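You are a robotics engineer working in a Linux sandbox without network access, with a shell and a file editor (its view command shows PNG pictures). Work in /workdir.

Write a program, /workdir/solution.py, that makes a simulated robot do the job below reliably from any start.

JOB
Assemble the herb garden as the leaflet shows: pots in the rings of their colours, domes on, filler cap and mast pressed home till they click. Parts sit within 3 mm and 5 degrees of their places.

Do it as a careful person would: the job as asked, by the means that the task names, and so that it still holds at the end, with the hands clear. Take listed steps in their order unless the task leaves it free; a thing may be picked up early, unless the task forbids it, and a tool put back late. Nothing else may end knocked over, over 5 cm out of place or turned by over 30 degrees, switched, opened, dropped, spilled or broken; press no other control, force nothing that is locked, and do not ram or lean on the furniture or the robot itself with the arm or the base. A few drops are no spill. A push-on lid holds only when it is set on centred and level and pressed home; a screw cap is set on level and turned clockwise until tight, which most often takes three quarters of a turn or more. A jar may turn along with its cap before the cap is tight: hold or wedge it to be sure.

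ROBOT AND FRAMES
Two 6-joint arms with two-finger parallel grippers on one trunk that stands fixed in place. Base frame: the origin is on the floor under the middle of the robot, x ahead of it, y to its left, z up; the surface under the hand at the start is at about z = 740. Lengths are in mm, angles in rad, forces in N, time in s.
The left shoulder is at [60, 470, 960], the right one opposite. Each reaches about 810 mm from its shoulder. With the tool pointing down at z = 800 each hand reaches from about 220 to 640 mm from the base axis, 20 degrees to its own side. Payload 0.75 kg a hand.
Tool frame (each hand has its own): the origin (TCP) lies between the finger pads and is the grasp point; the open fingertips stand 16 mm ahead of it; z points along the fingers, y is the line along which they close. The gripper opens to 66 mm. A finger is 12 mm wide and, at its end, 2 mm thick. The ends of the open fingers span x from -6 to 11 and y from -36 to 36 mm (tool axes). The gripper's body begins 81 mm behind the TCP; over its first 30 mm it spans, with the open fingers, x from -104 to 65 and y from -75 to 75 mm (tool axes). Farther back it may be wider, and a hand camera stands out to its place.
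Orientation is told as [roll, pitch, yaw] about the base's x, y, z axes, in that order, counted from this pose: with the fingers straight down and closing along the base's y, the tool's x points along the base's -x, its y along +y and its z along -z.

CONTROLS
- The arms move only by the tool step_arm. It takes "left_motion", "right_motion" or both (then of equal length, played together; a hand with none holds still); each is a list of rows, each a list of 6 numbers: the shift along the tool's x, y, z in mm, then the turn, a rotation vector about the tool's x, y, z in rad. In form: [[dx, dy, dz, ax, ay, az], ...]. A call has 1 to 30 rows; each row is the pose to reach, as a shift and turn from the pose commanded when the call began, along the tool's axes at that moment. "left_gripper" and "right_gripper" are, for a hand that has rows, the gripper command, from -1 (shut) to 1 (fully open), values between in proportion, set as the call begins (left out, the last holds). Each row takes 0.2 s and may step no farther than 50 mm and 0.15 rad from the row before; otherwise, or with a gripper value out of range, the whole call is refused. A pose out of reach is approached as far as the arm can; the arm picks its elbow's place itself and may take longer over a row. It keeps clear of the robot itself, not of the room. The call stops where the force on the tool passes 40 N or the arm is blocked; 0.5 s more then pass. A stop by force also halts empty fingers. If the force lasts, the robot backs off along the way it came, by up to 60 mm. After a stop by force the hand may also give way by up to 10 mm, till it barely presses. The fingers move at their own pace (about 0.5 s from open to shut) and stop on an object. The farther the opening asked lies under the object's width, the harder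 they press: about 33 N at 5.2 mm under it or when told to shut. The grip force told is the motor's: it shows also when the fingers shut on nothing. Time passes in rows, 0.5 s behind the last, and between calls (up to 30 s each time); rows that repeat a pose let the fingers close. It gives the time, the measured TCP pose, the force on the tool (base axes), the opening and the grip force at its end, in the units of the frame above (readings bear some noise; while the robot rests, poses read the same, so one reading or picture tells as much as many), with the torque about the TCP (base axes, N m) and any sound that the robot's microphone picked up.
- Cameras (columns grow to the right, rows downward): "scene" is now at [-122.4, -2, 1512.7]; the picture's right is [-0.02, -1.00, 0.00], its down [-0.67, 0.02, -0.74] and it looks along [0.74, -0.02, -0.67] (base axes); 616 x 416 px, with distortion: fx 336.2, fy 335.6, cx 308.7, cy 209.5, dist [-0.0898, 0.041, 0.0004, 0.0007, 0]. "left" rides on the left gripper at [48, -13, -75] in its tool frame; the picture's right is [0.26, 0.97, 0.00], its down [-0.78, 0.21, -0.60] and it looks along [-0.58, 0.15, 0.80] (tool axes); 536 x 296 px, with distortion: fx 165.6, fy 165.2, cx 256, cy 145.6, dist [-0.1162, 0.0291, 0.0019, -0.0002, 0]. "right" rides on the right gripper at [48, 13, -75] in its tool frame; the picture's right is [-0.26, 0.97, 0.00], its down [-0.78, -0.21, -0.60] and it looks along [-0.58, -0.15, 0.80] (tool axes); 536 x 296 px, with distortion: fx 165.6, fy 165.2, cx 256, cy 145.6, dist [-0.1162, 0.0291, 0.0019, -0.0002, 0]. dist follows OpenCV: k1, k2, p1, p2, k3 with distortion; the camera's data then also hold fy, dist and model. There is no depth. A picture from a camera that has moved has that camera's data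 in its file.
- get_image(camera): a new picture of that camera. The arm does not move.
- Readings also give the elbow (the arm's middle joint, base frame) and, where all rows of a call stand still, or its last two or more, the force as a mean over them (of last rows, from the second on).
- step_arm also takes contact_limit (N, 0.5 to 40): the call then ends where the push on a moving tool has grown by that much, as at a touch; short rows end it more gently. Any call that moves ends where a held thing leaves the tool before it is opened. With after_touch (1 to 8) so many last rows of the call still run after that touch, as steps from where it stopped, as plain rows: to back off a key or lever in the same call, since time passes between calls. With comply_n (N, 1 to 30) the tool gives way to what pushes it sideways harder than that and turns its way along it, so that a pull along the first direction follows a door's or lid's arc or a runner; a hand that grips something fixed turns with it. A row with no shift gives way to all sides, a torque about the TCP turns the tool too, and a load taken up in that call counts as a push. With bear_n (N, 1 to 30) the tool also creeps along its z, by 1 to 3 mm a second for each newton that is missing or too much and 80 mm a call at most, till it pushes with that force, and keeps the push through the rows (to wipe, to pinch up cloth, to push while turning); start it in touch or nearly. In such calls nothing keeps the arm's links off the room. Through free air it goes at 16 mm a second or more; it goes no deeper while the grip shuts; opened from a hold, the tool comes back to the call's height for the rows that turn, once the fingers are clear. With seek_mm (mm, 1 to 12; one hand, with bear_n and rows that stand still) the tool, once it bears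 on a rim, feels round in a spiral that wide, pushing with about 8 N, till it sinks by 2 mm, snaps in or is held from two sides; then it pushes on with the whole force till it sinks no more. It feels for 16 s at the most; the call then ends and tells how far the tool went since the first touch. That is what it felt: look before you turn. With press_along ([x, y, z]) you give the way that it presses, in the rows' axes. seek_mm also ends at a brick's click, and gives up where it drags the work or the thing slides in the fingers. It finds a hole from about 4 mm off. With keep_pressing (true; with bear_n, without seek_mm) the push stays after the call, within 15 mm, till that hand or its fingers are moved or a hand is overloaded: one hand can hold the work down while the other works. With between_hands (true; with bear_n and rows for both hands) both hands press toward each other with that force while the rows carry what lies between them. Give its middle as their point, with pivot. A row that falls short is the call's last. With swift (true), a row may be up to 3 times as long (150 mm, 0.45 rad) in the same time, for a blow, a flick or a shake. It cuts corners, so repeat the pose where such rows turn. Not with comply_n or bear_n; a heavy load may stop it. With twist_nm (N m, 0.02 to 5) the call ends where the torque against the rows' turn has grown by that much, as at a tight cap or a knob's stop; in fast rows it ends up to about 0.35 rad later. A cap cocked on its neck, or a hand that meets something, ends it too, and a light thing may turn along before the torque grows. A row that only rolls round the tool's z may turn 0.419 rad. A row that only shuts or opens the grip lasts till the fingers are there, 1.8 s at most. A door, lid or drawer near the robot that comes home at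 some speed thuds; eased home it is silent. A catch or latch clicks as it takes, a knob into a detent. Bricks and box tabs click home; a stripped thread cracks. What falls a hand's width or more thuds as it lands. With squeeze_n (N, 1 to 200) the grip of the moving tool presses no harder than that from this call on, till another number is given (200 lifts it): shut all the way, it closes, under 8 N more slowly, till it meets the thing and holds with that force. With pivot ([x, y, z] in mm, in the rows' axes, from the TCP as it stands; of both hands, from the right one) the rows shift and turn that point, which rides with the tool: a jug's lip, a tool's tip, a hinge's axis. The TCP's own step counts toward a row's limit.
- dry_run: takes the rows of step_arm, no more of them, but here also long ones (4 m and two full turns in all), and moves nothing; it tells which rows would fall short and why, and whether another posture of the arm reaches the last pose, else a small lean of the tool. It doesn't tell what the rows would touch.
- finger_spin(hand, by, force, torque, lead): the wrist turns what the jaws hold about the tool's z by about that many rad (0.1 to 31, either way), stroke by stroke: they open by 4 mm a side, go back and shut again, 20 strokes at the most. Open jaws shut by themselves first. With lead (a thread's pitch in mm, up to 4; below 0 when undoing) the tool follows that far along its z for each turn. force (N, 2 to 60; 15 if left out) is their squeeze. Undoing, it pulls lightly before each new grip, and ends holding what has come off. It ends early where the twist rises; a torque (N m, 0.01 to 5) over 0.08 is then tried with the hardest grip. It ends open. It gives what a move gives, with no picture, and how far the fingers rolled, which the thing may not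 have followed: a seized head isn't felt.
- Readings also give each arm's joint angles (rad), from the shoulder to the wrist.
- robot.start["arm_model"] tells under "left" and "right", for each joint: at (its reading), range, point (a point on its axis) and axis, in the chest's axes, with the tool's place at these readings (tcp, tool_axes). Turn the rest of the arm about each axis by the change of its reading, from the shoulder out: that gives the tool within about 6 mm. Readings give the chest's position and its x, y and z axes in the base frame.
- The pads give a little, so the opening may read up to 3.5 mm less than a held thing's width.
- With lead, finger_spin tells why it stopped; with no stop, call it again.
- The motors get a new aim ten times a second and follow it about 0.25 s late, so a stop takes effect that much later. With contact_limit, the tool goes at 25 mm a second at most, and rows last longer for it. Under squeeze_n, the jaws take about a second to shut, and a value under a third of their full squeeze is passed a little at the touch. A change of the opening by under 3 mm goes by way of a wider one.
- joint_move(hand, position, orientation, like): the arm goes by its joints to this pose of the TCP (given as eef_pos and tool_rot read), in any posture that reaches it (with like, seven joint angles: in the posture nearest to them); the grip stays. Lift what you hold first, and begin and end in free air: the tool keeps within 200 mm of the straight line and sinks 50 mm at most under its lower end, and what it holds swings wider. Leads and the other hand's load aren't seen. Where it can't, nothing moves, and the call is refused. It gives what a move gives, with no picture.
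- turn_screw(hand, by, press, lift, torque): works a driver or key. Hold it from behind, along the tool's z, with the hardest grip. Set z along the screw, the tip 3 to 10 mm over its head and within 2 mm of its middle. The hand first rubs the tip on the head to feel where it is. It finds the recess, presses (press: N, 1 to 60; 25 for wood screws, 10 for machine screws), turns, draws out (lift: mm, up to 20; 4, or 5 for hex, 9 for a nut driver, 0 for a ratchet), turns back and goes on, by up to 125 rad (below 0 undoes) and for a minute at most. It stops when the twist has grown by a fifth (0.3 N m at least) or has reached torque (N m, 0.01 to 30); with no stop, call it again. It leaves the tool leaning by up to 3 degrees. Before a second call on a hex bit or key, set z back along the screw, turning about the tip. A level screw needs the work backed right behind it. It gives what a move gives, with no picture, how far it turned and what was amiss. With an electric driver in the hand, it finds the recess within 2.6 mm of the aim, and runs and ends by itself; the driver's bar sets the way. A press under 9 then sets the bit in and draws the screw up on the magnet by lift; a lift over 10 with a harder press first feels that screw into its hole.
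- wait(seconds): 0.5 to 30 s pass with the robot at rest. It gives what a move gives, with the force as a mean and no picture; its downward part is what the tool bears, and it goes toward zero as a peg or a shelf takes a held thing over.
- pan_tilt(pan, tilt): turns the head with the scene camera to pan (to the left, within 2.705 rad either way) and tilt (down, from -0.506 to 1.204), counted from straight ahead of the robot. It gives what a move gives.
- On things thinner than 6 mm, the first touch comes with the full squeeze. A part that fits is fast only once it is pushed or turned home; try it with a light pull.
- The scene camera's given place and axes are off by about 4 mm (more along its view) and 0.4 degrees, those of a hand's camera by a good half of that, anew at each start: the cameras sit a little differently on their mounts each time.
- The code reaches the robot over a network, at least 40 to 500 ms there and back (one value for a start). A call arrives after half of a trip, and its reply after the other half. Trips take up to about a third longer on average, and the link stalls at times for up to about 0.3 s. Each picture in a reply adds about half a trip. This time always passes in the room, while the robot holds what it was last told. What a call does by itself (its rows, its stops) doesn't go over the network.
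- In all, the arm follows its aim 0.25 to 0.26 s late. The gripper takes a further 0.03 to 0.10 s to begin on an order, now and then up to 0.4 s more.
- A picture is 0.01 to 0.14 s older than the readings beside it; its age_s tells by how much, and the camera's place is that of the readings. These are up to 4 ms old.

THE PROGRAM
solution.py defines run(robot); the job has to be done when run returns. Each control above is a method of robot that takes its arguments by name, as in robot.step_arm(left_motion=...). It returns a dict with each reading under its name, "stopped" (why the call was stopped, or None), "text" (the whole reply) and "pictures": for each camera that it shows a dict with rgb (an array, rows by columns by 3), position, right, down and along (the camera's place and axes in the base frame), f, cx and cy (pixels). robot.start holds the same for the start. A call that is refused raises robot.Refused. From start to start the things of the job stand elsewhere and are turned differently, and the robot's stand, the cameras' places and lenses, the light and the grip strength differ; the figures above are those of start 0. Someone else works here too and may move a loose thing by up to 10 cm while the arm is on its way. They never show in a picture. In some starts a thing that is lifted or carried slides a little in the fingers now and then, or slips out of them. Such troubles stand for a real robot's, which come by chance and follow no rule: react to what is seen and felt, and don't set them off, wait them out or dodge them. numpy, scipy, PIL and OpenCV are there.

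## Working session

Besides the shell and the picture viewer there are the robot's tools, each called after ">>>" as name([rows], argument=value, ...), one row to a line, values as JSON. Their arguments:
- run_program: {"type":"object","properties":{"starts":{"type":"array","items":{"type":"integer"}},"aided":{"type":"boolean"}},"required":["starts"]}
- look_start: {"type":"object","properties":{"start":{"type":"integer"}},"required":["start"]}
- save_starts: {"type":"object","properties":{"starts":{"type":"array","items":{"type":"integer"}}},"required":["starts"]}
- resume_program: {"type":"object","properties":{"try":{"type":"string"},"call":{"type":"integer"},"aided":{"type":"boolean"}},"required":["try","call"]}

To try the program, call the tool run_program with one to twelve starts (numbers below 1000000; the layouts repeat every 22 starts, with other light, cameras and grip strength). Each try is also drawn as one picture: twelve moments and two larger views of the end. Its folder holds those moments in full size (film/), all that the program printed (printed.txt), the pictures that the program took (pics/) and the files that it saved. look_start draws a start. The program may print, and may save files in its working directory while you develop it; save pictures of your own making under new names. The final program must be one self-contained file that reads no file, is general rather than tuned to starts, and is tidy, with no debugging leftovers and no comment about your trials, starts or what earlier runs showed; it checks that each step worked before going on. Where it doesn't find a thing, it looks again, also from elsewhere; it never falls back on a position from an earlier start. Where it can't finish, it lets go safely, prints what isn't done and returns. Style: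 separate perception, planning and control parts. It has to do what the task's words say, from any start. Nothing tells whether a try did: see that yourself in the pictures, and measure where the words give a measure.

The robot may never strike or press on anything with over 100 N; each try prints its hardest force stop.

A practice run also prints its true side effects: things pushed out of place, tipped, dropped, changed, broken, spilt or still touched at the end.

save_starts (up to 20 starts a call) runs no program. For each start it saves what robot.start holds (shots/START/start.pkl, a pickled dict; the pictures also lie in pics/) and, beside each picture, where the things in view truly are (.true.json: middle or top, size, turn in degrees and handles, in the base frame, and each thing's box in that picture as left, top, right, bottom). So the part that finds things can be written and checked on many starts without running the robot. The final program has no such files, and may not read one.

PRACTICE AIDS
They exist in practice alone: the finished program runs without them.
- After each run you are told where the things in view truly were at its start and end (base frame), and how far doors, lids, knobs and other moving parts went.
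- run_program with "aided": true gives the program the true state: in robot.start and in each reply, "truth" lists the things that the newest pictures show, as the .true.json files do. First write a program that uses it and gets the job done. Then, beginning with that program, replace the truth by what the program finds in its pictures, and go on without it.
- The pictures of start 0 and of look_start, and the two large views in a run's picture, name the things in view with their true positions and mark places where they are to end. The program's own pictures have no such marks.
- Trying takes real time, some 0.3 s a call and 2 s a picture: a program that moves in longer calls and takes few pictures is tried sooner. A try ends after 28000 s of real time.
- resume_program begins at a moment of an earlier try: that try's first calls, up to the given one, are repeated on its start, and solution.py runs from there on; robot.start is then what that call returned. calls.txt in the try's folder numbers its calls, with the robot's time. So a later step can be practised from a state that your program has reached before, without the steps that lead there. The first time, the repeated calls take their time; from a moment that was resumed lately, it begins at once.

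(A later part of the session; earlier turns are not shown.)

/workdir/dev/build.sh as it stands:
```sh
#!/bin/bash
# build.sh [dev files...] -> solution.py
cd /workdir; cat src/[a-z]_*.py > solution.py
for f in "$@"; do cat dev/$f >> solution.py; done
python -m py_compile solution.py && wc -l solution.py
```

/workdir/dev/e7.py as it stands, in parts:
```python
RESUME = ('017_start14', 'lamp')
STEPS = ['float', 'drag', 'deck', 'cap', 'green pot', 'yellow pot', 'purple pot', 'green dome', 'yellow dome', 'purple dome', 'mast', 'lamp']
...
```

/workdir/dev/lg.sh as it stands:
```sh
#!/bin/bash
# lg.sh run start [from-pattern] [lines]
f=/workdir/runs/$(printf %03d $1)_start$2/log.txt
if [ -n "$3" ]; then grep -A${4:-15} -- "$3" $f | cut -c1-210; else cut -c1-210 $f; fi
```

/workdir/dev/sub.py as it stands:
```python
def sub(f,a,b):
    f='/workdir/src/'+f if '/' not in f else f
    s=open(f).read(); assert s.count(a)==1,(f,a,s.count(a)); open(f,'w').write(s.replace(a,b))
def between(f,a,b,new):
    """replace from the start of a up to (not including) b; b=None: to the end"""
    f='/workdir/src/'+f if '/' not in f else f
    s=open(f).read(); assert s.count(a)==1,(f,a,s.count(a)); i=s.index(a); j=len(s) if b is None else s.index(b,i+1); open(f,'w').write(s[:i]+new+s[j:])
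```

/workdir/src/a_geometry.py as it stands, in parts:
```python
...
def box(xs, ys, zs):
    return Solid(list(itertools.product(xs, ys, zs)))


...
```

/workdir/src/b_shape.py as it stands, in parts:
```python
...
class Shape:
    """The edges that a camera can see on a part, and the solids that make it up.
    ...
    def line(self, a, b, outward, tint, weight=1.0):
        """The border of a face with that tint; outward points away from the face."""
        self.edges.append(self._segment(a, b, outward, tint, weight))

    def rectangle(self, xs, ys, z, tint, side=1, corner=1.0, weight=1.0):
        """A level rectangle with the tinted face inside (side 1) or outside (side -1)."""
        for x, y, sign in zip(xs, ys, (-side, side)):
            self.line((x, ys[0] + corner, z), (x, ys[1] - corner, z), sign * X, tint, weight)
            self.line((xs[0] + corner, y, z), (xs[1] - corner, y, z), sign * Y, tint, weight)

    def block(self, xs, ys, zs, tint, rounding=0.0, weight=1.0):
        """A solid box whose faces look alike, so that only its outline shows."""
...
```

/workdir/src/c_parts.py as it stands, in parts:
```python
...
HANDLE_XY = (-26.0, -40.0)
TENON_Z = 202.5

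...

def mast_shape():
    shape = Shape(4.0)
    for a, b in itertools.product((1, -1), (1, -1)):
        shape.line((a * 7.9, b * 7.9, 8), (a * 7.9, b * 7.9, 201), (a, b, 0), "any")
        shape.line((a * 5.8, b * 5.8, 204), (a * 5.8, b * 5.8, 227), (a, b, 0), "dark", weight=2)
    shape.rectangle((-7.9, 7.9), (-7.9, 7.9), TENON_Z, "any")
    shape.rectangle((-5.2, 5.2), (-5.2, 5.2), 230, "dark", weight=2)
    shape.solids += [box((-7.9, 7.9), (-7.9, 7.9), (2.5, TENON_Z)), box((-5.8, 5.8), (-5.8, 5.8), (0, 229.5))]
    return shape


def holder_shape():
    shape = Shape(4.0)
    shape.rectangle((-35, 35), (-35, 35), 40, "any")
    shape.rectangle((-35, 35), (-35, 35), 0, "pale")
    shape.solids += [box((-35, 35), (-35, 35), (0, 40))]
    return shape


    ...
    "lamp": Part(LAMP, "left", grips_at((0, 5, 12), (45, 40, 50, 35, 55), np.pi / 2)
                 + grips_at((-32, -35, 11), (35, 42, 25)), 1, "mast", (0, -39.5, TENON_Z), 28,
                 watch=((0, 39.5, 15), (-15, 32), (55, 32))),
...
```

View /workdir/m.png

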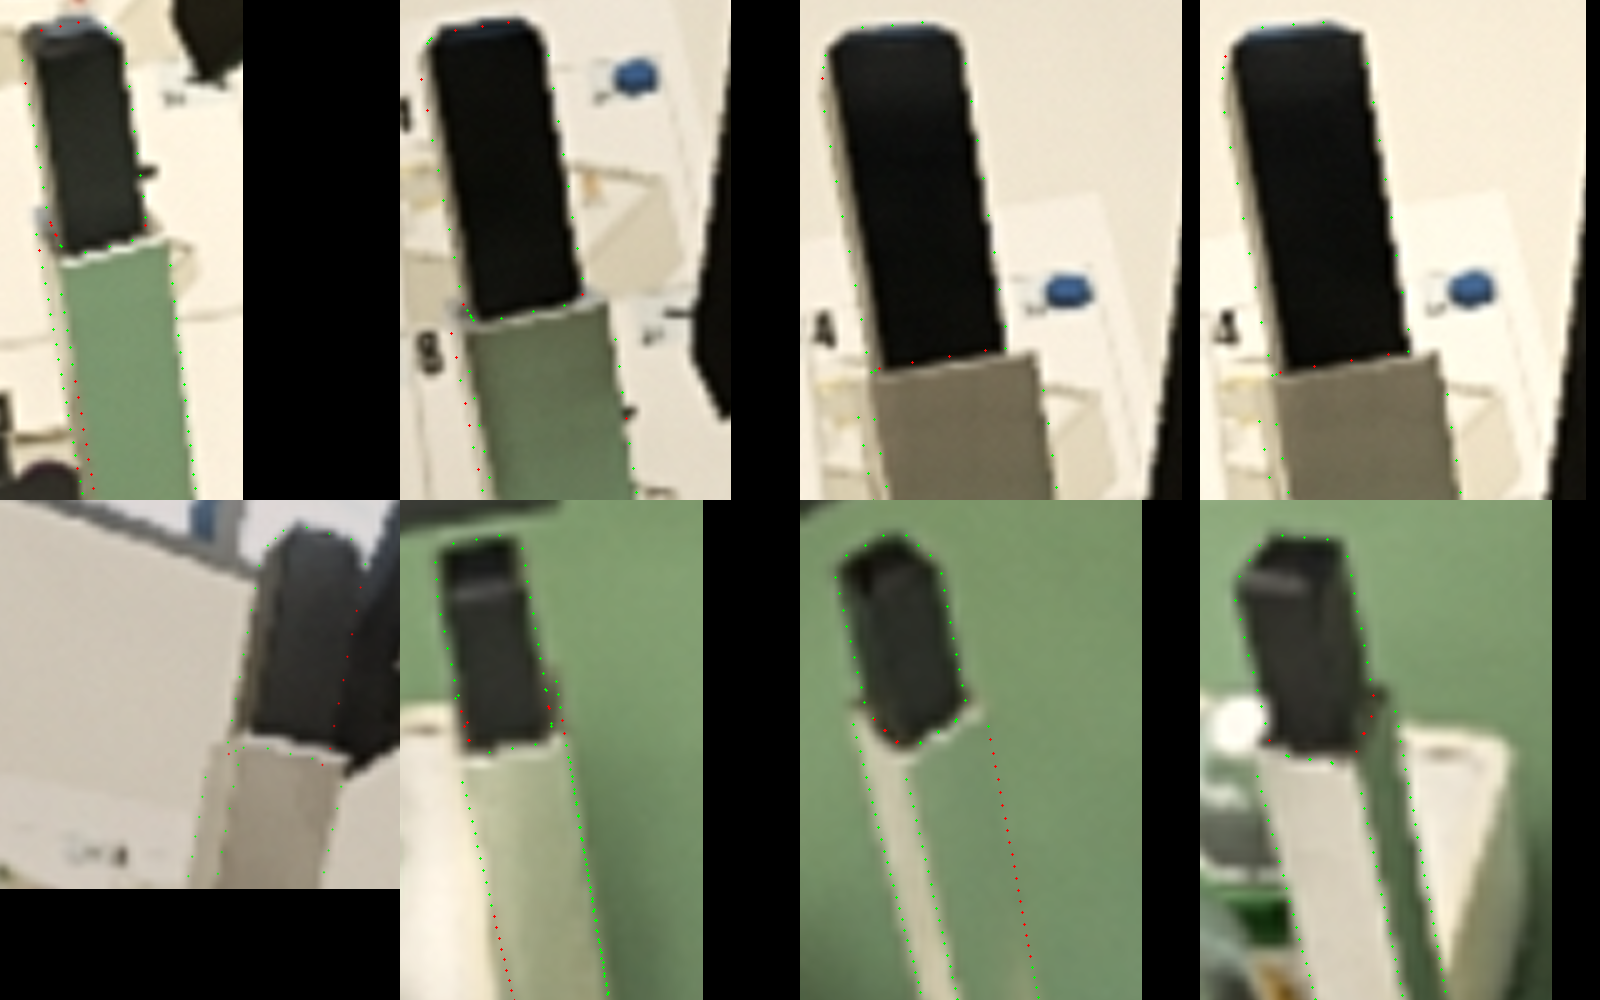

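```bash
cd /workdir/dev; python - <<'E'
from sub import *
between('c_parts.py','def mast_shape','def holder_shape','''def mast_shape():
    shape = Shape(3.0)
    for a, b in itertools.product((1, -1), (1, -1)):
        shape.line((a * 7.9, b * 7.9, 8), (a * 7.9, b * 7.9, TENON_Z - 2), (a, b, 0), "any", weight=0.7)
    shape.block((-6.05, 6.05), (-6.05, 6.05), (TENON_Z - 2, 230), "dark", rounding=1.3, weight=2)
    shape.rectangle((-6.05, 6.05), (-6.05, 6.05), TENON_Z + 0.3, "dark", weight=3)
    shape.solids += [box((-7.9, 7.9), (-7.9, 7.9), (0, TENON_Z))]
    return shape


''')
sub('c_parts.py','TENON_Z = 202.5','TENON_Z = 200.0')
sub('c_parts.py','(0, -39.5, TENON_Z), 28,','(0, -39.5, TENON_Z), 30,')
sub('/workdir/dev/e7.py',"RESUME = ('017_start14', 'lamp')","RESUME = None")
E
cd ..; dev/build.sh devlib.py e7.py
```

```text
1749 solution.py
```

>>> run_program(starts=[1,2,3,4,6,8,9,11,12,15,17,21], aided=true)

```text
start 1: the program ran to its end; ended at 836 s after 459 calls; force stops 0; side effects: none; picture: runs/019_start1/film.png
truly, at the start (base frame, mm): herb trough middle [578.0, -9.0, 776.0], turned -82.0 degrees; float gauge middle [429.0, -175.0, 781.0], turned -70.0 degrees; pot deck middle [418.0, 308.0, 755.0], turned -95.0 degrees; basil pot middle [369.0, -361.0, 777.0], turned -88.0 degrees; seedling dome middle [455.0, -408.0, 761.0], turned -126.0 degrees; thyme pot middle [561.0, -229.0, 777.0], turned -110.0 degrees; seedling dome middle [692.0, -324.0, 761.0], turned -63.0 degrees; sage pot middle [477.0, -304.0, 777.0], turned -96.0 degrees; seedling dome middle [548.0, -461.0, 761.0], turned -74.0 degrees; grow lamp middle [574.0, 283.0, 755.0], turned -84.0 degrees; filler cap middle [608.0, -333.0, 748.0], turned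 -74.0 degrees; lamp mast middle [672.0, -215.0, 863.0], turned -88.0 degrees; mast holder middle [672.0, -215.0, 760.0], turned -88.0 degrees
truly, at the end (base frame, mm): herb trough middle [377.0, 2.0, 776.0], turned -90.0 degrees; float gauge middle [387.0, -102.0, 791.0], turned -60.0 degrees; pot deck middle [359.0, 3.0, 817.0], turned -90.0 degrees; basil pot middle [374.0, 96.0, 799.0], turned -122.0 degrees; seedling dome middle [374.0, 96.0, 834.0], turned -47.0 degrees; thyme pot middle [374.0, 30.0, 799.0], turned -77.0 degrees; seedling dome middle [373.0, 29.0, 834.0], turned -18.0 degrees; sage pot middle [373.0, -37.0, 799.0], turned -58.0 degrees; seedling dome middle [373.0, -37.0, 834.0], turned -37.0 degrees; grow lamp middle [407.0, 2.0, 976.0], turned -90.0 degrees; filler cap middle [330.0, -101.0, 817.0], turned -30.0 degrees; lamp mast middle [446.0, 2.0, 877.0], turned 0.0 degrees
purple dome : the purple dome is not where it was

start 2: the program ran to its end; ended at 676 s after 396 calls; force stops 0; side effects: none; picture: runs/019_start2/film.png
truly, at the start (base frame, mm): herb trough middle [554.0, -40.0, 776.0], turned -98.0 degrees; float gauge middle [399.0, -166.0, 781.0], turned -75.0 degrees; pot deck middle [471.0, 287.0, 755.0], turned -86.0 degrees; basil pot middle [349.0, -330.0, 777.0], turned -96.0 degrees; seedling dome middle [539.0, -436.0, 761.0], turned -66.0 degrees; thyme pot middle [550.0, -269.0, 777.0], turned -87.0 degrees; seedling dome middle [641.0, -344.0, 761.0], turned -107.0 degrees; sage pot middle [468.0, -301.0, 777.0], turned -97.0 degrees; seedling dome middle [624.0, -476.0, 761.0], turned -109.0 degrees; grow lamp middle [696.0, 271.0, 755.0], turned -59.0 degrees; filler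 cap middle [424.0, -383.0, 748.0], turned -55.0 degrees; lamp mast middle [635.0, -245.0, 863.0], turned -90.0 degrees; mast holder middle [635.0, -245.0, 760.0], turned -90.0 degrees
truly, at the end (base frame, mm): herb trough middle [379.0, -26.0, 776.0], turned -108.0 degrees; float gauge middle [358.0, -128.0, 791.0], turned -92.0 degrees; pot deck middle [361.0, -19.0, 817.0], turned -108.0 degrees; basil pot middle [403.0, 65.0, 799.0], turned -140.0 degrees; seedling dome middle [403.0, 65.0, 834.0], turned 20.0 degrees; thyme pot middle [382.0, 2.0, 799.0], turned -77.0 degrees; seedling dome middle [382.0, 2.0, 834.0], turned -66.0 degrees; sage pot middle [362.0, -61.0, 799.0], turned -67.0 degrees; seedling dome middle [361.0, -61.0, 834.0], turned -52.0 degrees; grow lamp middle [407.0, -35.0, 976.0], turned -107.0 degrees; filler cap middle [303.0, -110.0, 817.0], turned -18.0 degrees; lamp mast middle [445.0, -47.0, 877.0], turned -17.0 degrees

start 3: the program ran to its end; ended at 623 s after 356 calls; force stops 0; side effects: none; picture: runs/019_start3/film.png
truly, at the start (base frame, mm): herb trough middle [566.0, -15.0, 776.0], turned -78.0 degrees; float gauge middle [366.0, -146.0, 781.0], turned -120.0 degrees; pot deck middle [396.0, 311.0, 755.0], turned -101.0 degrees; basil pot middle [358.0, -292.0, 777.0], turned -51.0 degrees; seedling dome middle [462.0, -457.0, 761.0], turned -56.0 degrees; thyme pot middle [540.0, -260.0, 777.0], turned -75.0 degrees; seedling dome middle [677.0, -347.0, 761.0], turned -92.0 degrees; sage pot middle [451.0, -299.0, 777.0], turned -87.0 degrees; seedling dome middle [621.0, -469.0, 761.0], turned -109.0 degrees; grow lamp middle [629.0, 341.0, 755.0], turned -100.0 degrees; filler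 cap middle [598.0, -364.0, 748.0], turned -92.0 degrees; lamp mast middle [647.0, -253.0, 863.0], turned -104.0 degrees
truly, at the end (base frame, mm): herb trough middle [380.0, 1.0, 776.0], turned -90.0 degrees; float gauge middle [392.0, -103.0, 791.0], turned 165.0 degrees; pot deck middle [362.0, 1.0, 817.0], turned -90.0 degrees; basil pot middle [376.0, 94.0, 799.0], turned 43.0 degrees; seedling dome middle [376.0, 94.0, 834.0], turned -26.0 degrees; thyme pot middle [376.0, 28.0, 799.0], turned -62.0 degrees; seedling dome middle [376.0, 27.0, 834.0], turned -62.0 degrees; sage pot middle [376.0, -39.0, 799.0], turned -49.0 degrees; seedling dome middle [377.0, -38.0, 834.0], turned -48.0 degrees; grow lamp middle [629.0, 341.0, 755.0], turned -100.0 degrees; filler cap middle [335.0, -103.0, 817.0], turned -45.0 degrees; lamp mast middle [449.0, 1.0, 877.0], turned 0.0 degrees
green dome : no clear way for the right arm
lamp : no clear way for the left arm
lamp : no clear way for the left arm
lamp : no clear way for the left arm

start 4: the program ran to its end; ended at 756 s after 458 calls; force stops 0; side effects: none; picture: runs/019_start4/film.png
truly, at the start (base frame, mm): herb trough middle [579.0, -43.0, 776.0], turned -94.0 degrees; float gauge middle [502.0, -224.0, 781.0], turned -84.0 degrees; pot deck middle [455.0, 285.0, 755.0], turned -65.0 degrees; basil pot middle [361.0, -415.0, 777.0], turned -59.0 degrees; seedling dome middle [453.0, -475.0, 761.0], turned -100.0 degrees; thyme pot middle [560.0, -296.0, 777.0], turned -91.0 degrees; seedling dome middle [647.0, -357.0, 761.0], turned -73.0 degrees; sage pot middle [389.0, -241.0, 777.0], turned -109.0 degrees; seedling dome middle [531.0, -421.0, 761.0], turned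 -90.0 degrees; grow lamp middle [665.0, 276.0, 755.0], turned -104.0 degrees; filler cap middle [572.0, -358.0, 748.0], turned -92.0 degrees; lamp mast middle [639.0, -246.0, 863.0], turned -91.0 degrees; mast holder middle [639.0, -246.0, 760.0], turned -91.0 degrees
truly, at the end (base frame, mm): herb trough middle [376.0, -25.0, 776.0], turned -108.0 degrees; float gauge middle [354.0, -128.0, 791.0], turned -108.0 degrees; pot deck middle [359.0, -19.0, 817.0], turned -108.0 degrees; basil pot middle [402.0, 63.0, 799.0], turned 59.0 degrees; seedling dome middle [401.0, 62.0, 834.0], turned 37.0 degrees; thyme pot middle [381.0, 1.0, 799.0], turned -20.0 degrees; seedling dome middle [381.0, 1.0, 834.0], turned -32.0 degrees; sage pot middle [361.0, -61.0, 799.0], turned -93.0 degrees; seedling dome middle [360.0, -62.0, 834.0], turned -33.0 degrees; grow lamp middle [404.0, -35.0, 976.0], turned -108.0 degrees; filler cap middle [301.0, -109.0, 817.0], turned -109.0 degrees; lamp mast middle [442.0, -47.0, 877.0], turned -18.0 degrees

start 6: the program ran to its end; ended at 923 s after 545 calls; force stops 0; side effects: hg lamp is still touched; picture: runs/019_start6/film.png
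truly, at the start (base frame, mm): herb trough middle [506.0, -43.0, 776.0], turned -97.0 degrees; float gauge middle [521.0, -230.0, 781.0], turned -79.0 degrees; pot deck middle [405.0, 277.0, 755.0], turned -57.0 degrees; basil pot middle [401.0, -430.0, 777.0], turned -68.0 degrees; seedling dome middle [510.0, -444.0, 761.0], turned -105.0 degrees; thyme pot middle [591.0, -267.0, 777.0], turned -84.0 degrees; seedling dome middle [614.0, -348.0, 761.0], turned -104.0 degrees; sage pot middle [483.0, -300.0, 777.0], turned -86.0 degrees; seedling dome middle [697.0, -449.0, 761.0], turned -68.0 degrees; grow lamp middle [612.0, 315.0, 755.0], turned -96.0 degrees; filler cap middle [535.0, -365.0, 748.0], turned -86.0 degrees; lamp mast middle [686.0, -256.0, 863.0], turned -83.0 degrees; mast holder middle [686.0, -256.0, 760.0], turned -83.0 degrees
truly, at the end (base frame, mm): herb trough middle [379.0, -21.0, 776.0], turned -107.0 degrees; float gauge middle [360.0, -124.0, 791.0], turned -48.0 degrees; pot deck middle [363.0, -15.0, 817.0], turned -107.0 degrees; basil pot middle [404.0, 69.0, 799.0], turned 57.0 degrees; seedling dome middle [404.0, 69.0, 834.0], turned -93.0 degrees; thyme pot middle [384.0, 5.0, 799.0], turned -50.0 degrees; seedling dome middle [384.0, 5.0, 834.0], turned -62.0 degrees; sage pot middle [365.0, -58.0, 799.0], turned -49.0 degrees; seedling dome middle [366.0, -58.0, 834.0], turned -12.0 degrees; grow lamp middle [422.0, 470.0, 977.0], turned -51.0 degrees; filler cap middle [305.0, -106.0, 817.0], turned -63.0 degrees; lamp mast middle [446.0, -42.0, 877.0], turned -17.0 degrees
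yellow pot : the yellow pot is not where it was
lamp : the lamp does not go in
lamp : the lamp is not seen in the hand
lamp : the lamp is not seen in the hand

start 8: the program ran to its end; ended at 836 s after 454 calls; force stops 0; side effects: none; picture: runs/019_start8/film.png
truly, at the start (base frame, mm): herb trough middle [558.0, -15.0, 776.0], turned -90.0 degrees; float gauge middle [339.0, -120.0, 781.0], turned -52.0 degrees; pot deck middle [447.0, 306.0, 755.0], turned -110.0 degrees; basil pot middle [376.0, -350.0, 777.0], turned -108.0 degrees; seedling dome middle [487.0, -435.0, 761.0], turned -83.0 degrees; thyme pot middle [543.0, -229.0, 777.0], turned -118.0 degrees; seedling dome middle [646.0, -339.0, 761.0], turned -103.0 degrees; sage pot middle [332.0, -198.0, 777.0], turned -93.0 degrees; seedling dome middle [635.0, -424.0, 761.0], turned -70.0 degrees; grow lamp middle [681.0, 274.0, 755.0], turned -60.0 degrees; filler cap middle [427.0, -250.0, 748.0], turned -66.0 degrees; lamp mast middle [642.0, -244.0, 863.0], turned -92.0 degrees
truly, at the end (base frame, mm): herb trough middle [384.0, 0.0, 776.0], turned -90.0 degrees; float gauge middle [395.0, -104.0, 791.0], turned -75.0 degrees; pot deck middle [366.0, 1.0, 817.0], turned -90.0 degrees; basil pot middle [381.0, 93.0, 799.0], turned -10.0 degrees; seedling dome middle [382.0, 93.0, 834.0], turned 19.0 degrees; thyme pot middle [381.0, 26.0, 799.0], turned -89.0 degrees; seedling dome middle [380.0, 25.0, 834.0], turned -59.0 degrees; sage pot middle [381.0, -39.0, 799.0], turned -89.0 degrees; seedling dome middle [381.0, -39.0, 834.0], turned -13.0 degrees; grow lamp middle [414.0, -1.0, 976.0], turned -90.0 degrees; filler cap middle [338.0, -103.0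, 817.0], turned -31.0 degrees; lamp mast middle [454.0, 0.0, 877.0], turned 0.0 degrees
mast : the mast does not line up with its seat
mast : the mast does not line up with its seat

start 9: the program ran to its end; ended at 620 s after 363 calls; force stops 0; side effects: none; picture: runs/019_start9/film.png
truly, at the start (base frame, mm): herb trough middle [579.0, -30.0, 776.0], turned -101.0 degrees; float gauge middle [467.0, -257.0, 781.0], turned -93.0 degrees; pot deck middle [425.0, 319.0, 755.0], turned -71.0 degrees; basil pot middle [457.0, -423.0, 777.0], turned -68.0 degrees; seedling dome middle [552.0, -457.0, 761.0], turned -123.0 degrees; thyme pot middle [579.0, -234.0, 777.0], turned -82.0 degrees; seedling dome middle [668.0, -351.0, 761.0], turned -62.0 degrees; sage pot middle [390.0, -330.0, 777.0], turned -60.0 degrees; seedling dome middle [654.0, -423.0, 761.0], turned -86.0 degrees; grow lamp middle [645.0, 270.0, 755.0], turned -91.0 degrees; filler cap middle [500.0, -346.0, 748.0], turned -86.0 degrees; lamp mast middle [666.0, -263.0, 863.0], turned -83.0 degrees; mast holder middle [666.0, -263.0, 760.0], turned -83.0 degrees
truly, at the end (base frame, mm): herb trough middle [380.0, -29.0, 776.0], turned -108.0 degrees; float gauge middle [358.0, -131.0, 791.0], turned -77.0 degrees; pot deck middle [363.0, -22.0, 817.0], turned -108.0 degrees; basil pot middle [404.0, 62.0, 799.0], turned -5.0 degrees; seedling dome middle [403.0, 61.0, 834.0], turned -96.0 degrees; thyme pot middle [383.0, -2.0, 799.0], turned -65.0 degrees; seedling dome middle [384.0, -2.0, 834.0], turned -35.0 degrees; sage pot middle [363.0, -65.0, 799.0], turned -29.0 degrees; seedling dome middle [364.0, -65.0, 834.0], turned -29.0 degrees; grow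 lamp middle [408.0, -38.0, 976.0], turned -108.0 degrees; filler cap middle [304.0, -113.0, 817.0], turned -48.0 degrees; lamp mast middle [446.0, -50.0, 877.0], turned -18.0 degrees

start 11: the program ran to its end; ended at 732 s after 380 calls; force stops 0; side effects: none; picture: runs/019_start11/film.png
truly, at the start (base frame, mm): herb trough middle [586.0, -11.0, 776.0], turned -76.0 degrees; float gauge middle [382.0, -119.0, 781.0], turned -85.0 degrees; pot deck middle [429.0, 320.0, 755.0], turned -101.0 degrees; basil pot middle [373.0, -304.0, 777.0], turned -114.0 degrees; seedling dome middle [445.0, -407.0, 761.0], turned -79.0 degrees; thyme pot middle [552.0, -246.0, 777.0], turned -93.0 degrees; seedling dome middle [724.0, -363.0, 761.0], turned -69.0 degrees; sage pot middle [460.0, -334.0, 777.0], turned -89.0 degrees; seedling dome middle [649.0, -469.0, 761.0], turned -64.0 degrees; grow lamp middle [646.0, 287.0, 755.0], turned -84.0 degrees; filler cap middle [569.0, -392.0, 748.0], turned -110.0 degrees; lamp mast middle [651.0, -236.0, 863.0], turned -101.0 degrees; mast holder middle [651.0, -236.0, 760.0], turned -101.0 degrees
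truly, at the end (base frame, mm): herb trough middle [379.0, 3.0, 776.0], turned -91.0 degrees; float gauge middle [389.0, -101.0, 791.0], turned -151.0 degrees; pot deck middle [361.0, 4.0, 817.0], turned -91.0 degrees; basil pot middle [375.0, 95.0, 799.0], turned -17.0 degrees; seedling dome middle [375.0, 95.0, 834.0], turned -65.0 degrees; thyme pot middle [375.0, 29.0, 799.0], turned -57.0 degrees; seedling dome middle [375.0, 30.0, 834.0], turned -24.0 degrees; sage pot middle [375.0, -36.0, 799.0], turned -47.0 degrees; seedling dome middle [374.0, -36.0, 834.0], turned -5.0 degrees; grow lamp middle [408.0, 2.0, 976.0], turned -91.0 degrees; filler cap middle [332.0, -100.0, 817.0], turned -58.0 degrees; lamp mast middle [448.0, 2.0, 877.0], turned -1.0 degrees
green dome : no clear way for the right arm

start 12: the program ran to its end; ended at 834 s after 470 calls; force stops 0; side effects: hg mast is still touched; picture: runs/019_start12/film.png
truly, at the start (base frame, mm): herb trough middle [533.0, -23.0, 776.0], turned -113.0 degrees; float gauge middle [428.0, -241.0, 781.0], turned -97.0 degrees; pot deck middle [440.0, 310.0, 755.0], turned -88.0 degrees; basil pot middle [445.0, -442.0, 777.0], turned -125.0 degrees; seedling dome middle [548.0, -478.0, 761.0], turned -78.0 degrees; thyme pot middle [531.0, -237.0, 777.0], turned -100.0 degrees; seedling dome middle [619.0, -353.0, 761.0], turned -91.0 degrees; sage pot middle [358.0, -244.0, 777.0], turned -75.0 degrees; seedling dome middle [619.0, -448.0, 761.0], turned -95.0 degrees; grow lamp middle [637.0, 299.0, 755.0], turned -82.0 degrees; filler cap middle [448.0, -321.0, 748.0], turned -117.0 degrees; lamp mast middle [626.0, -264.0, 863.0], turned -80.0 degrees; mast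 holder middle [626.0, -264.0, 760.0], turned -80.0 degrees
truly, at the end (base frame, mm): herb trough middle [380.0, -29.0, 776.0], turned -114.0 degrees; float gauge middle [348.0, -129.0, 791.0], turned -68.0 degrees; pot deck middle [362.0, -21.0, 817.0], turned -114.0 degrees; basil pot middle [412.0, 57.0, 799.0], turned -24.0 degrees; seedling dome middle [411.0, 56.0, 834.0], turned 6.0 degrees; thyme pot middle [386.0, -3.0, 799.0], turned -69.0 degrees; seedling dome middle [386.0, -2.0, 834.0], turned -69.0 degrees; sage pot middle [358.0, -64.0, 799.0], turned -80.0 degrees; seedling dome middle [358.0, -64.0, 834.0], turned -53.0 degrees; grow lamp middle [637.0, 299.0, 755.0], turned -82.0 degrees; filler cap middle [295.0, -105.0, 817.0], turned -87.0 degrees; lamp mast middle [434.0, -15.0, 883.0], turned -20.0 degrees; mast holder middle [625.0, -265.0, 760.0], turned -81.0 degrees
deck : the deck is not where it was
yellow dome : the yellow dome sits askew
mast : the mast sits askew
mast : the mast does not go in
mast : the mast is not seen in the hand
CRASH ^^^^^^^^^^^^^^^^^^^^^^^^^^^^^^^^^^^^^^^^^^^^^^^
  File "solution.py", line 1446, in travel
    raise Setback(f"no clear way for the {arm.side} arm")
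<run_path>.Setback: no clear way for the right arm

start 15: the program ran to its end; ended at 689 s after 401 calls; force stops 0; side effects: none; picture: runs/019_start15/film.png
truly, at the start (base frame, mm): herb trough middle [540.0, -7.0, 776.0], turned -84.0 degrees; float gauge middle [443.0, -237.0, 781.0], turned -130.0 degrees; pot deck middle [516.0, 340.0, 755.0], turned -84.0 degrees; basil pot middle [357.0, -402.0, 777.0], turned -99.0 degrees; seedling dome middle [493.0, -436.0, 761.0], turned -114.0 degrees; thyme pot middle [522.0, -215.0, 777.0], turned -79.0 degrees; seedling dome middle [636.0, -348.0, 761.0], turned -54.0 degrees; sage pot middle [356.0, -209.0, 777.0], turned -109.0 degrees; seedling dome middle [660.0, -463.0, 761.0], turned -93.0 degrees; grow lamp middle [758.0, 276.0, 755.0], turned -111.0 degrees; filler cap middle [542.0, -306.0, 748.0], turned -87.0 degrees; lamp mast middle [628.0, -238.0, 863.0], turned -74.0 degrees; mast holder middle [628.0, -238.0, 760.0], turned -74.0 degrees
truly, at the end (base frame, mm): herb trough middle [377.0, -2.0, 776.0], turned -90.0 degrees; float gauge middle [388.0, -106.0, 791.0], turned -135.0 degrees; pot deck middle [359.0, -1.0, 817.0], turned -90.0 degrees; basil pot middle [373.0, 90.0, 799.0], turned -124.0 degrees; seedling dome middle [373.0, 91.0, 834.0], turned -9.0 degrees; thyme pot middle [373.0, 24.0, 799.0], turned -61.0 degrees; seedling dome middle [372.0, 24.0, 834.0], turned -9.0 degrees; sage pot middle [374.0, -42.0, 799.0], turned -77.0 degrees; seedling dome middle [374.0, -41.0, 834.0], turned -42.0 degrees; grow lamp middle [407.0, -2.0, 976.0], turned -89.0 degrees; filler cap middle [332.0, -106.0, 817.0], turned -40.0 degrees; lamp mast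 middle [447.0, -2.0, 877.0], turned 1.0 degrees

start 17: the program ran to its end; ended at 693 s after 403 calls; force stops 0; side effects: none; picture: runs/019_start17/film.png
truly, at the start (base frame, mm): herb trough middle [506.0, 4.0, 776.0], turned -90.0 degrees; float gauge middle [362.0, -212.0, 781.0], turned -89.0 degrees; pot deck middle [467.0, 296.0, 755.0], turned -93.0 degrees; basil pot middle [380.0, -336.0, 777.0], turned -99.0 degrees; seedling dome middle [474.0, -432.0, 761.0], turned -85.0 degrees; thyme pot middle [540.0, -218.0, 777.0], turned -86.0 degrees; seedling dome middle [642.0, -322.0, 761.0], turned -100.0 degrees; sage pot middle [482.0, -321.0, 777.0], turned -103.0 degrees; seedling dome middle [558.0, -443.0, 761.0], turned -101.0 degrees; grow lamp middle [671.0, 281.0, 755.0], turned -100.0 degrees; filler cap middle [432.0, -247.0, 748.0], turned -120.0 degrees; lamp mast middle [625.0, -200.0, 863.0], turned -97.0 degrees; mast holder middle [625.0, -200.0, 760.0], turned -97.0 degrees
truly, at the end (base frame, mm): herb trough middle [377.0, 2.0, 776.0], turned -89.0 degrees; float gauge middle [389.0, -102.0, 791.0], turned -61.0 degrees; pot deck middle [360.0, 2.0, 817.0], turned -89.0 degrees; basil pot middle [372.0, 95.0, 799.0], turned -2.0 degrees; seedling dome middle [372.0, 95.0, 834.0], turned 15.0 degrees; thyme pot middle [373.0, 29.0, 799.0], turned -78.0 degrees; seedling dome middle [372.0, 28.0, 834.0], turned -55.0 degrees; sage pot middle [374.0, -37.0, 799.0], turned -60.0 degrees; seedling dome middle [374.0, -37.0, 834.0], turned -42.0 degrees; grow lamp middle [407.0, 2.0, 976.0], turned -89.0 degrees; filler cap middle [333.0, -102.0, 817.0], turned -83.0 degrees; lamp mast middle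 [447.0, 3.0, 877.0], turned 1.0 degrees

start 21: the program ran to its end; ended at 629 s after 368 calls; force stops 0; side effects: none; picture: runs/019_start21/film.png
truly, at the start (base frame, mm): herb trough middle [499.0, -17.0, 776.0], turned -76.0 degrees; float gauge middle [325.0, -158.0, 781.0], turned -91.0 degrees; pot deck middle [478.0, 298.0, 755.0], turned -100.0 degrees; basil pot middle [378.0, -398.0, 777.0], turned -96.0 degrees; seedling dome middle [463.0, -465.0, 761.0], turned -62.0 degrees; thyme pot middle [553.0, -227.0, 777.0], turned -91.0 degrees; seedling dome middle [701.0, -354.0, 761.0], turned -64.0 degrees; sage pot middle [378.0, -323.0, 777.0], turned -84.0 degrees; seedling dome middle [655.0, -461.0, 761.0], turned -107.0 degrees; grow lamp middle [658.0, 328.0, 755.0], turned -102.0 degrees; filler cap middle [538.0, -308.0, 748.0], turned -112.0 degrees; lamp mast middle [643.0, -267.0, 863.0], turned -91.0 degrees; mast holder middle [643.0, -267.0, 760.0], turned -91.0 degrees
truly, at the end (base frame, mm): herb trough middle [379.0, 4.0, 776.0], turned -90.0 degrees; float gauge middle [390.0, -99.0, 791.0], turned -136.0 degrees; pot deck middle [362.0, 5.0, 817.0], turned -90.0 degrees; basil pot middle [376.0, 97.0, 799.0], turned -124.0 degrees; seedling dome middle [375.0, 97.0, 834.0], turned 26.0 degrees; thyme pot middle [376.0, 31.0, 799.0], turned -63.0 degrees; seedling dome middle [375.0, 32.0, 834.0], turned -35.0 degrees; sage pot middle [375.0, -35.0, 799.0], turned -47.0 degrees; seedling dome middle [376.0, -35.0, 834.0], turned -47.0 degrees; grow lamp middle [658.0, 328.0, 755.0], turned -102.0 degrees; filler cap middle [334.0, -99.0, 817.0], turned -90.0 degrees; lamp mast middle [449.0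, 5.0, 877.0], turned 0.0 degrees; mast holder middle [642.0, -268.0, 760.0], turned -91.0 degrees
green dome : the green dome is not where it was
lamp : no clear way for the left arm
lamp : no clear way for the left arm
lamp : no clear way for the left arm
```

```bash
cd /workdir; echo ---3; dev/lg.sh 19 3 "== lamp:" 6; dev/lg.sh 19 3 "== green dome:" 8; echo ---11;  dev/lg.sh 19 11 "== green dome:" 8; echo ---6; dev/lg.sh 19 6 "== lamp:" 60 | cut -c1-190
```

```text
---3
== lamp: call 354, t=621
SETBACK no clear way for the left arm
== lamp1: call 355, t=0
SETBACK no clear way for the left arm
== lamp2: call 356, t=0
SETBACK no clear way for the left arm
== green dome: call 206, t=364
v98 close_in green dome [ 0.09 -0.62 -0.61 0.19 0.44 -0.2 ] lean 35 green dome 0.80/74 | green dome 0.85/77 | green dome 0.74/63 | green dome 0.79/68 | green dome 0.74/63
v99 holds green dome opening 46.3 tilt 0.5 green dome 0.71/62 | green dome 0.71/62
SETBACK no clear way for the right arm
== green dome1: call 222, t=385
v101 off [ 0.46 1.37 30.77] rot [ 0.52 0.21 -0.19] F [0.3, 0.9, 1.4] trough 0.95/113 | deck 1.00/34 | green dome 0.89/87 TRUE [ 1. 1.5 30.8] tilt 0
v102 off [ 0.95 1.97 16.14] rot [0.31 0.23 0.02] F [-0.2, 1.4, 2.3] trough 0.94/117 | deck 1.00/32 | green dome 0.84/82 TRUE [ 2. 1.5 15.8] tilt 0
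v103 off [ 1.11 1.38 11.07] rot [-0.1 -0. -0.13] F [-0.9, -1.0, 1.4] trough 0.94/118 | deck 1.00/40 | green dome 0.83/83 TRUE [ 2. 1.5 10.8] tilt 0
v104 off [-0.39 0.07 12.19] rot [0.14 0.2 0.19] F [-1.2, -1.5, -1.9] trough 0.96/120 | deck 1.00/39 | green dome 0.81/81 TRUE [ 1. 0.5 11.8] tilt 0
---11
== green dome: call 217, t=416
v102 close_in green dome [ 0.78 -0.46 -0.6 -0.04 -0.26 -0.11] lean 35 green dome 0.79/75 | green dome 0.89/77 | green dome 0.84/75
v103 holds green dome opening 46.5 tilt 0.2 green dome 0.71/59 | green dome 0.70/58
SETBACK no clear way for the right arm
== green dome1: call 229, t=437
v105 off [-1.17 0.44 29.43] rot [ 0.45 0.56 -0.13] F [0.7, 1.2, 2.2] trough 0.93/109 | deck 1.00/50 | green dome 0.85/82 TRUE [-1. 0.5 28.8] tilt 1
v106 off [ 0.3 0.1 18.29] rot [ 0.38 -0.06 0.15] F [0.8, 2.3, 2.4] trough 0.94/114 | deck 0.98/60 | green dome 0.79/78 | green dome 0.79/78 TRUE [ 0. -0.5 17.8] tilt 1
v107 off [-0.42 -0.74 12.39] rot [-0.15 -0.49 0.14] F [-2.2, -5.2, 1.0] trough 0.94/116 | deck 1.00/36 | green dome 0.76/76 | green dome 0.76/76 TRUE [-1. -1.5 11.8] tilt 1
v108 off [ 1.32 -0.87 0.38] rot [-0.01 -0.37 -0.01] F [2.9, 6.7, -0.7] trough 0.88/102 | deck 0.98/44 | green dome 0.90/73 TRUE [ 0. -0.5 0.8] tilt 0
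---6
== lamp: call 429, t=715
v201 close_in lamp [ 1.81 0.67 1.77 -0.02 -0.23 0.2 ] lean 55 lamp 0.90/163 | lamp 0.81/156 | lamp 0.77/115 | lamp 0.75/104 | lamp 0.75/105
v202 holds lamp opening 23.3 tilt 0.4 lamp 0.86/105
v203 holds lamp opening 23.3 tilt 0.4 lamp 0.85/103
v204 off [ 3.77 -2.01 46.18] rot [0.12 0.74 0.37] F [0.2, -1.4, 0.7] trough 0.68/78 | mast 0.80/126 | lamp 0.93/149 TRUE [ 6.08 -2. 46. ] tilt 1
v205 off [ 5.5 -2.07 46.13] rot [-0.22 0.3 0.01] F [0.2, -1.4, 0.7] trough 0.78/156 | mast 0.92/154 | lamp 0.67/120 | lamp 0.67/120 TRUE [ 7.04 -1.71 44. ] tilt 0
v206 off [-0.75 -0.71 35.78] rot [0.34 0.38 0.01] F [2.8, -6.6, -1.6] trough 0.76/152 | mast 0.90/144 | lamp 0.60/107 | lamp 0.60/108 TRUE [ 1.08 0.66 37. ] tilt 1
v207 off [ 0.13 -0.28 35.47] rot [-0.13 0.21 -0.15] F [0.7, -1.4, 0.1] trough 0.76/150 | mast 0.94/148 | lamp 0.63/114 | lamp 0.64/115 TRUE [ 2.04 0.95 36. ] tilt 0
v208 off [-0.89 0.12 28.3 ] rot [ 0.04 -1.07 -0.14] F [-3.8, 2.4, 9.0] trough 0.74/146 | mast 0.90/145 | lamp 0.70/131 | lamp 0.70/132 TRUE [ 2.04 0.95 28. ] tilt 1
v209 off [-1.54 -1.75 35.81] rot [ 0.48 0.39 -0. ] F [-0.8, 0.7, -1.3] trough 0.77/150 | mast 0.89/151 | lamp 0.63/113 | lamp 0.63/114 TRUE [ 1.38 -0.3 35. ] tilt 1
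v210 off [-0.34 -0.59 35.14] rot [-0.39 -0.13 0.18] F [0.2, -0.7, -0.2] trough 0.77/150 | mast 0.90/146 | lamp 0.66/117 | lamp 0.66/117 TRUE [ 2.04 0.95 35. ] tilt 0
v211 off [-1.1 -0.1 28.12] rot [-0.37 -0.89 0.23] F [-5.1, 3.7, 6.5] trough 0.75/149 | mast 0.92/145 | lamp 0.69/131 | lamp 0.69/130 TRUE [ 1.75 1.91 28. ] tilt 1
v212 off [-0.84 -1.41 37.5 ] rot [-0.05 0.34 0.21] F [1.2, -1.7, -4.0] trough 0.77/153 | mast 0.94/152 | lamp 0.62/113 | lamp 0.62/113 TRUE [ 2.33 -0.01 37. ] tilt 0
v213 off [-1.64 -1.3 32.86] rot [-0. -0.03 -0.09] F [0.4, -0.8, -1.8] trough 0.77/153 | mast 0.92/149 | lamp 0.66/119 | lamp 0.66/119 TRUE [ 1.08 0.66 33. ] tilt 1
v214 off [-1.29 -0.11 27.79] rot [-0.19 -1.02 0.06] F [-4.3, 2.6, 9.0] trough 0.78/156 | mast 0.95/147 | lamp 0.68/128 | lamp 0.68/128 TRUE [ 1.75 1.91 28. ] tilt 1
v215 off [ 1.04 0.41 37.57] rot [0.38 0.25 0.07] F [-3.1, 5.2, -1.6] trough 0.76/153 | mast 0.91/147 | lamp 0.64/117 | lamp 0.64/116 TRUE [ 3.66 2.49 37. ] tilt 1
v216 off [ 2.25 3.87 28.31] rot [ 0.3 -2.93 -0.16] F [-1.7, -1.7, 11.4] trough 0.77/155 | mast 0.89/137 | lamp 0.68/131 | lamp 0.69/132 TRUE [ 5.94 5.28 28. ] tilt 3
v217 off [-2.27 -1.89 37.75] rot [ 0.08 0.22 -0.01] F [0.1, 0.5, -3.7] trough 0.77/156 | mast 0.93/151 | lamp 0.61/110 | lamp 0.62/111 TRUE [ 1.38 -0.3 38. ] tilt 1
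v218 off [-1.08 -0.15 27.64] rot [ 0.09 -0.84 0.03] F [-6.1, 2.6, 9.0] trough 0.78/158 | mast 0.96/150 | lamp 0.69/128 | lamp 0.69/128 TRUE [ 1.75 1.91 28. ] tilt 1
v219 off [ 1.19 1.17 41.04] rot [ 0.13 -0.19 -0.01] F [-2.7, 5.8, -2.0] trough 0.78/159 | mast 0.88/144 | lamp 0.67/119 | lamp 0.67/118 TRUE [ 4.62 2.78 41. ] tilt 1
v220 off [ 2.77 2.05 35.94] rot [-0.1 -0.17 -0.06] F [-0.7, -0.4, -0.2] trough 0.75/151 | mast 0.92/145 | lamp 0.65/117 | lamp 0.65/117 TRUE [ 6.24 4.32 36. ] tilt 0
v221 off [ 2.23 1.76 34.07] rot [-0.08 -0.08 0.14] F [1.3, -1.9, -1.1] trough 0.75/152 | mast 0.92/145 | lamp 0.67/120 | lamp 0.67/120 TRUE [ 5.28 4.03 34. ] tilt 0
v222 off [ 3.62 2.98 28.55] rot [ 0.08 -2.46 -0.3 ] F [-1.5, -1.8, 10.5] trough 0.77/156 | mast 0.92/142 | lamp 0.67/127 | lamp 0.67/127 TRUE [ 6.24 4.32 28. ] tilt 3
SETBACK the lamp does not go in
== lamp1: call 496, t=823
v224 holds lamp opening 23.1 tilt 0.8 lamp 0.89/116
v225 off [ 2.58 2.42 49.25] rot [ 0.33 -0.25 0.26] F [1.1, -1.3, 0.5] trough 0.68/78 | mast 0.79/130 | lamp 0.88/134 TRUE [ 5.57 3.07 49. ] tilt 1
v226 off [ 3.9 2.32 49.24] rot [ 0.12 -0.54 0.01] F [1.1, -1.3, 0.5] trough 0.75/140 | mast 0.87/149 | lamp 0.68/118 | lamp 0.68/118 TRUE [ 5.87 2.12 48. ] tilt 1
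v227 off [-0.62 0.94 36.33] rot [ 0.81 0.34 -0.2 ] F [2.4, -6.8, -1.4] trough 0.76/142 | mast 0.87/145 | lamp 0.66/119 | lamp 0.67/120 TRUE [ 1.75 1.91 38. ] tilt 1
v228 off [-1.86 -0.68 33.69] rot [ 0.24 0.36 -0. ] F [2.9, -6.3, -1.1] trough 0.76/142 | mast 0.88/148 | lamp 0.69/128 | lamp 0.68/126 TRUE [ 1.08 0.66 35. ] tilt 1
v229 off [-0.53 0.73 34.62] rot [-0.17 -0.08 0.12] F [-1.9, 6.0, -2.5] trough 0.76/143 | mast 0.88/144 | lamp 0.68/126 | lamp 0.68/126 TRUE [ 2.7 2.2 35. ] tilt 0
v230 off [-0.97 0.3 26.89] rot [-0.1 -3.07 0. ] F [-3.2, 1.4, 11.0] trough 0.76/142 | mast 0.92/143 | lamp 0.69/135 | lamp 0.69/135 TRUE [ 2.04 0.95 27. ] tilt 3
v231 off [-0.32 -1.65 37.37] rot [-0.05 0.07 0.11] F [-1.6, 5.9, -2.0] trough 0.76/142 | mast 0.94/152 | lamp 0.65/118 | lamp 0.64/116 TRUE [ 3.29 0.28 37. ] tilt 0
v232 off [-0.33 -1.84 30.56] rot [-0.05 0.28 0.23] F [0.6, -0.9, 0.9] trough 0.76/142 | mast 0.90/145 | lamp 0.69/130 | lamp 0.69/130 TRUE [ 2.33 -0.01 31. ] tilt 0
v233 off [-0.25 0.44 32.23] rot [ 0.32 -0.51 -0.05] F [-3.1, 5.4, -2.5] trough 0.75/139 | mast 0.87/144 | lamp 0.70/131 | lamp 0.70/131 TRUE [ 2.7 2.2 33. ] tilt 1
v234 off [ 0.8 2.18 27.18] rot [ 0.16 -3.72 -0.43] F [-1.7, -0.9, 10.3] trough 0.75/140 | mast 0.94/144 | lamp 0.71/142 | lamp 0.71/143 TRUE [ 4.32 3.74 28. ] tilt 3
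v235 off [ 1.29 -1.31 34.81] rot [ 0.69 -1.81 -0.02] F [-3.6, 5.8, -1.7] trough 0.75/140 | mast 0.92/146 | lamp 0.62/110 | lamp 0.61/108 TRUE [ 3.66 2.49 40. ] tilt 0
v236 off [ 1.95 -1.71 24.86] rot [ 2.32 -6.48 -1.19] F [2.7, -6.3, -1.2] trough 0.75/139 | mast 0.82/139 | lamp 0.47/92 | lamp 0.60/120 | lamp 0.60/122 TRUE [ 3. 1.24 34. ] tilt 1
SETBACK the lamp is not seen in the hand trough 0.75/140 | mast 0.91/146 | lamp 0.21/35 | lamp 0.35/62 | lamp 0.33/61
== lamp2: call 532, t=886
v239 holds lamp opening 23.4 tilt 25.0 lamp 0.69/98 | lamp 0.72/102
v240 off [ 2.45 -7.26 30.78] rot [ 3.72 -3.09 -0.54] F [-2.8, 6.6, -3.0] trough 0.61/72 | mast 0.77/125 | lamp 0.81/129 TRUE [-0.91 -3.09 41. ] tilt 3
v241 off [ 3.76 -2.69 14.28] rot [ 3.03 -18.24 -0.46] F [-2.8, 6.6, -3.0] trough 0.75/147 | mast 0.93/158 | lamp 0.11/16 | lamp 0.27/44 | lamp 0.36/56 TRUE [ 0.05 -2.8 41. ] tilt 3
SETBACK the lamp is not seen in the hand trough 0.76/148 | mast 0.94/153 | lamp 0.23/40 | lamp 0.30/40
```

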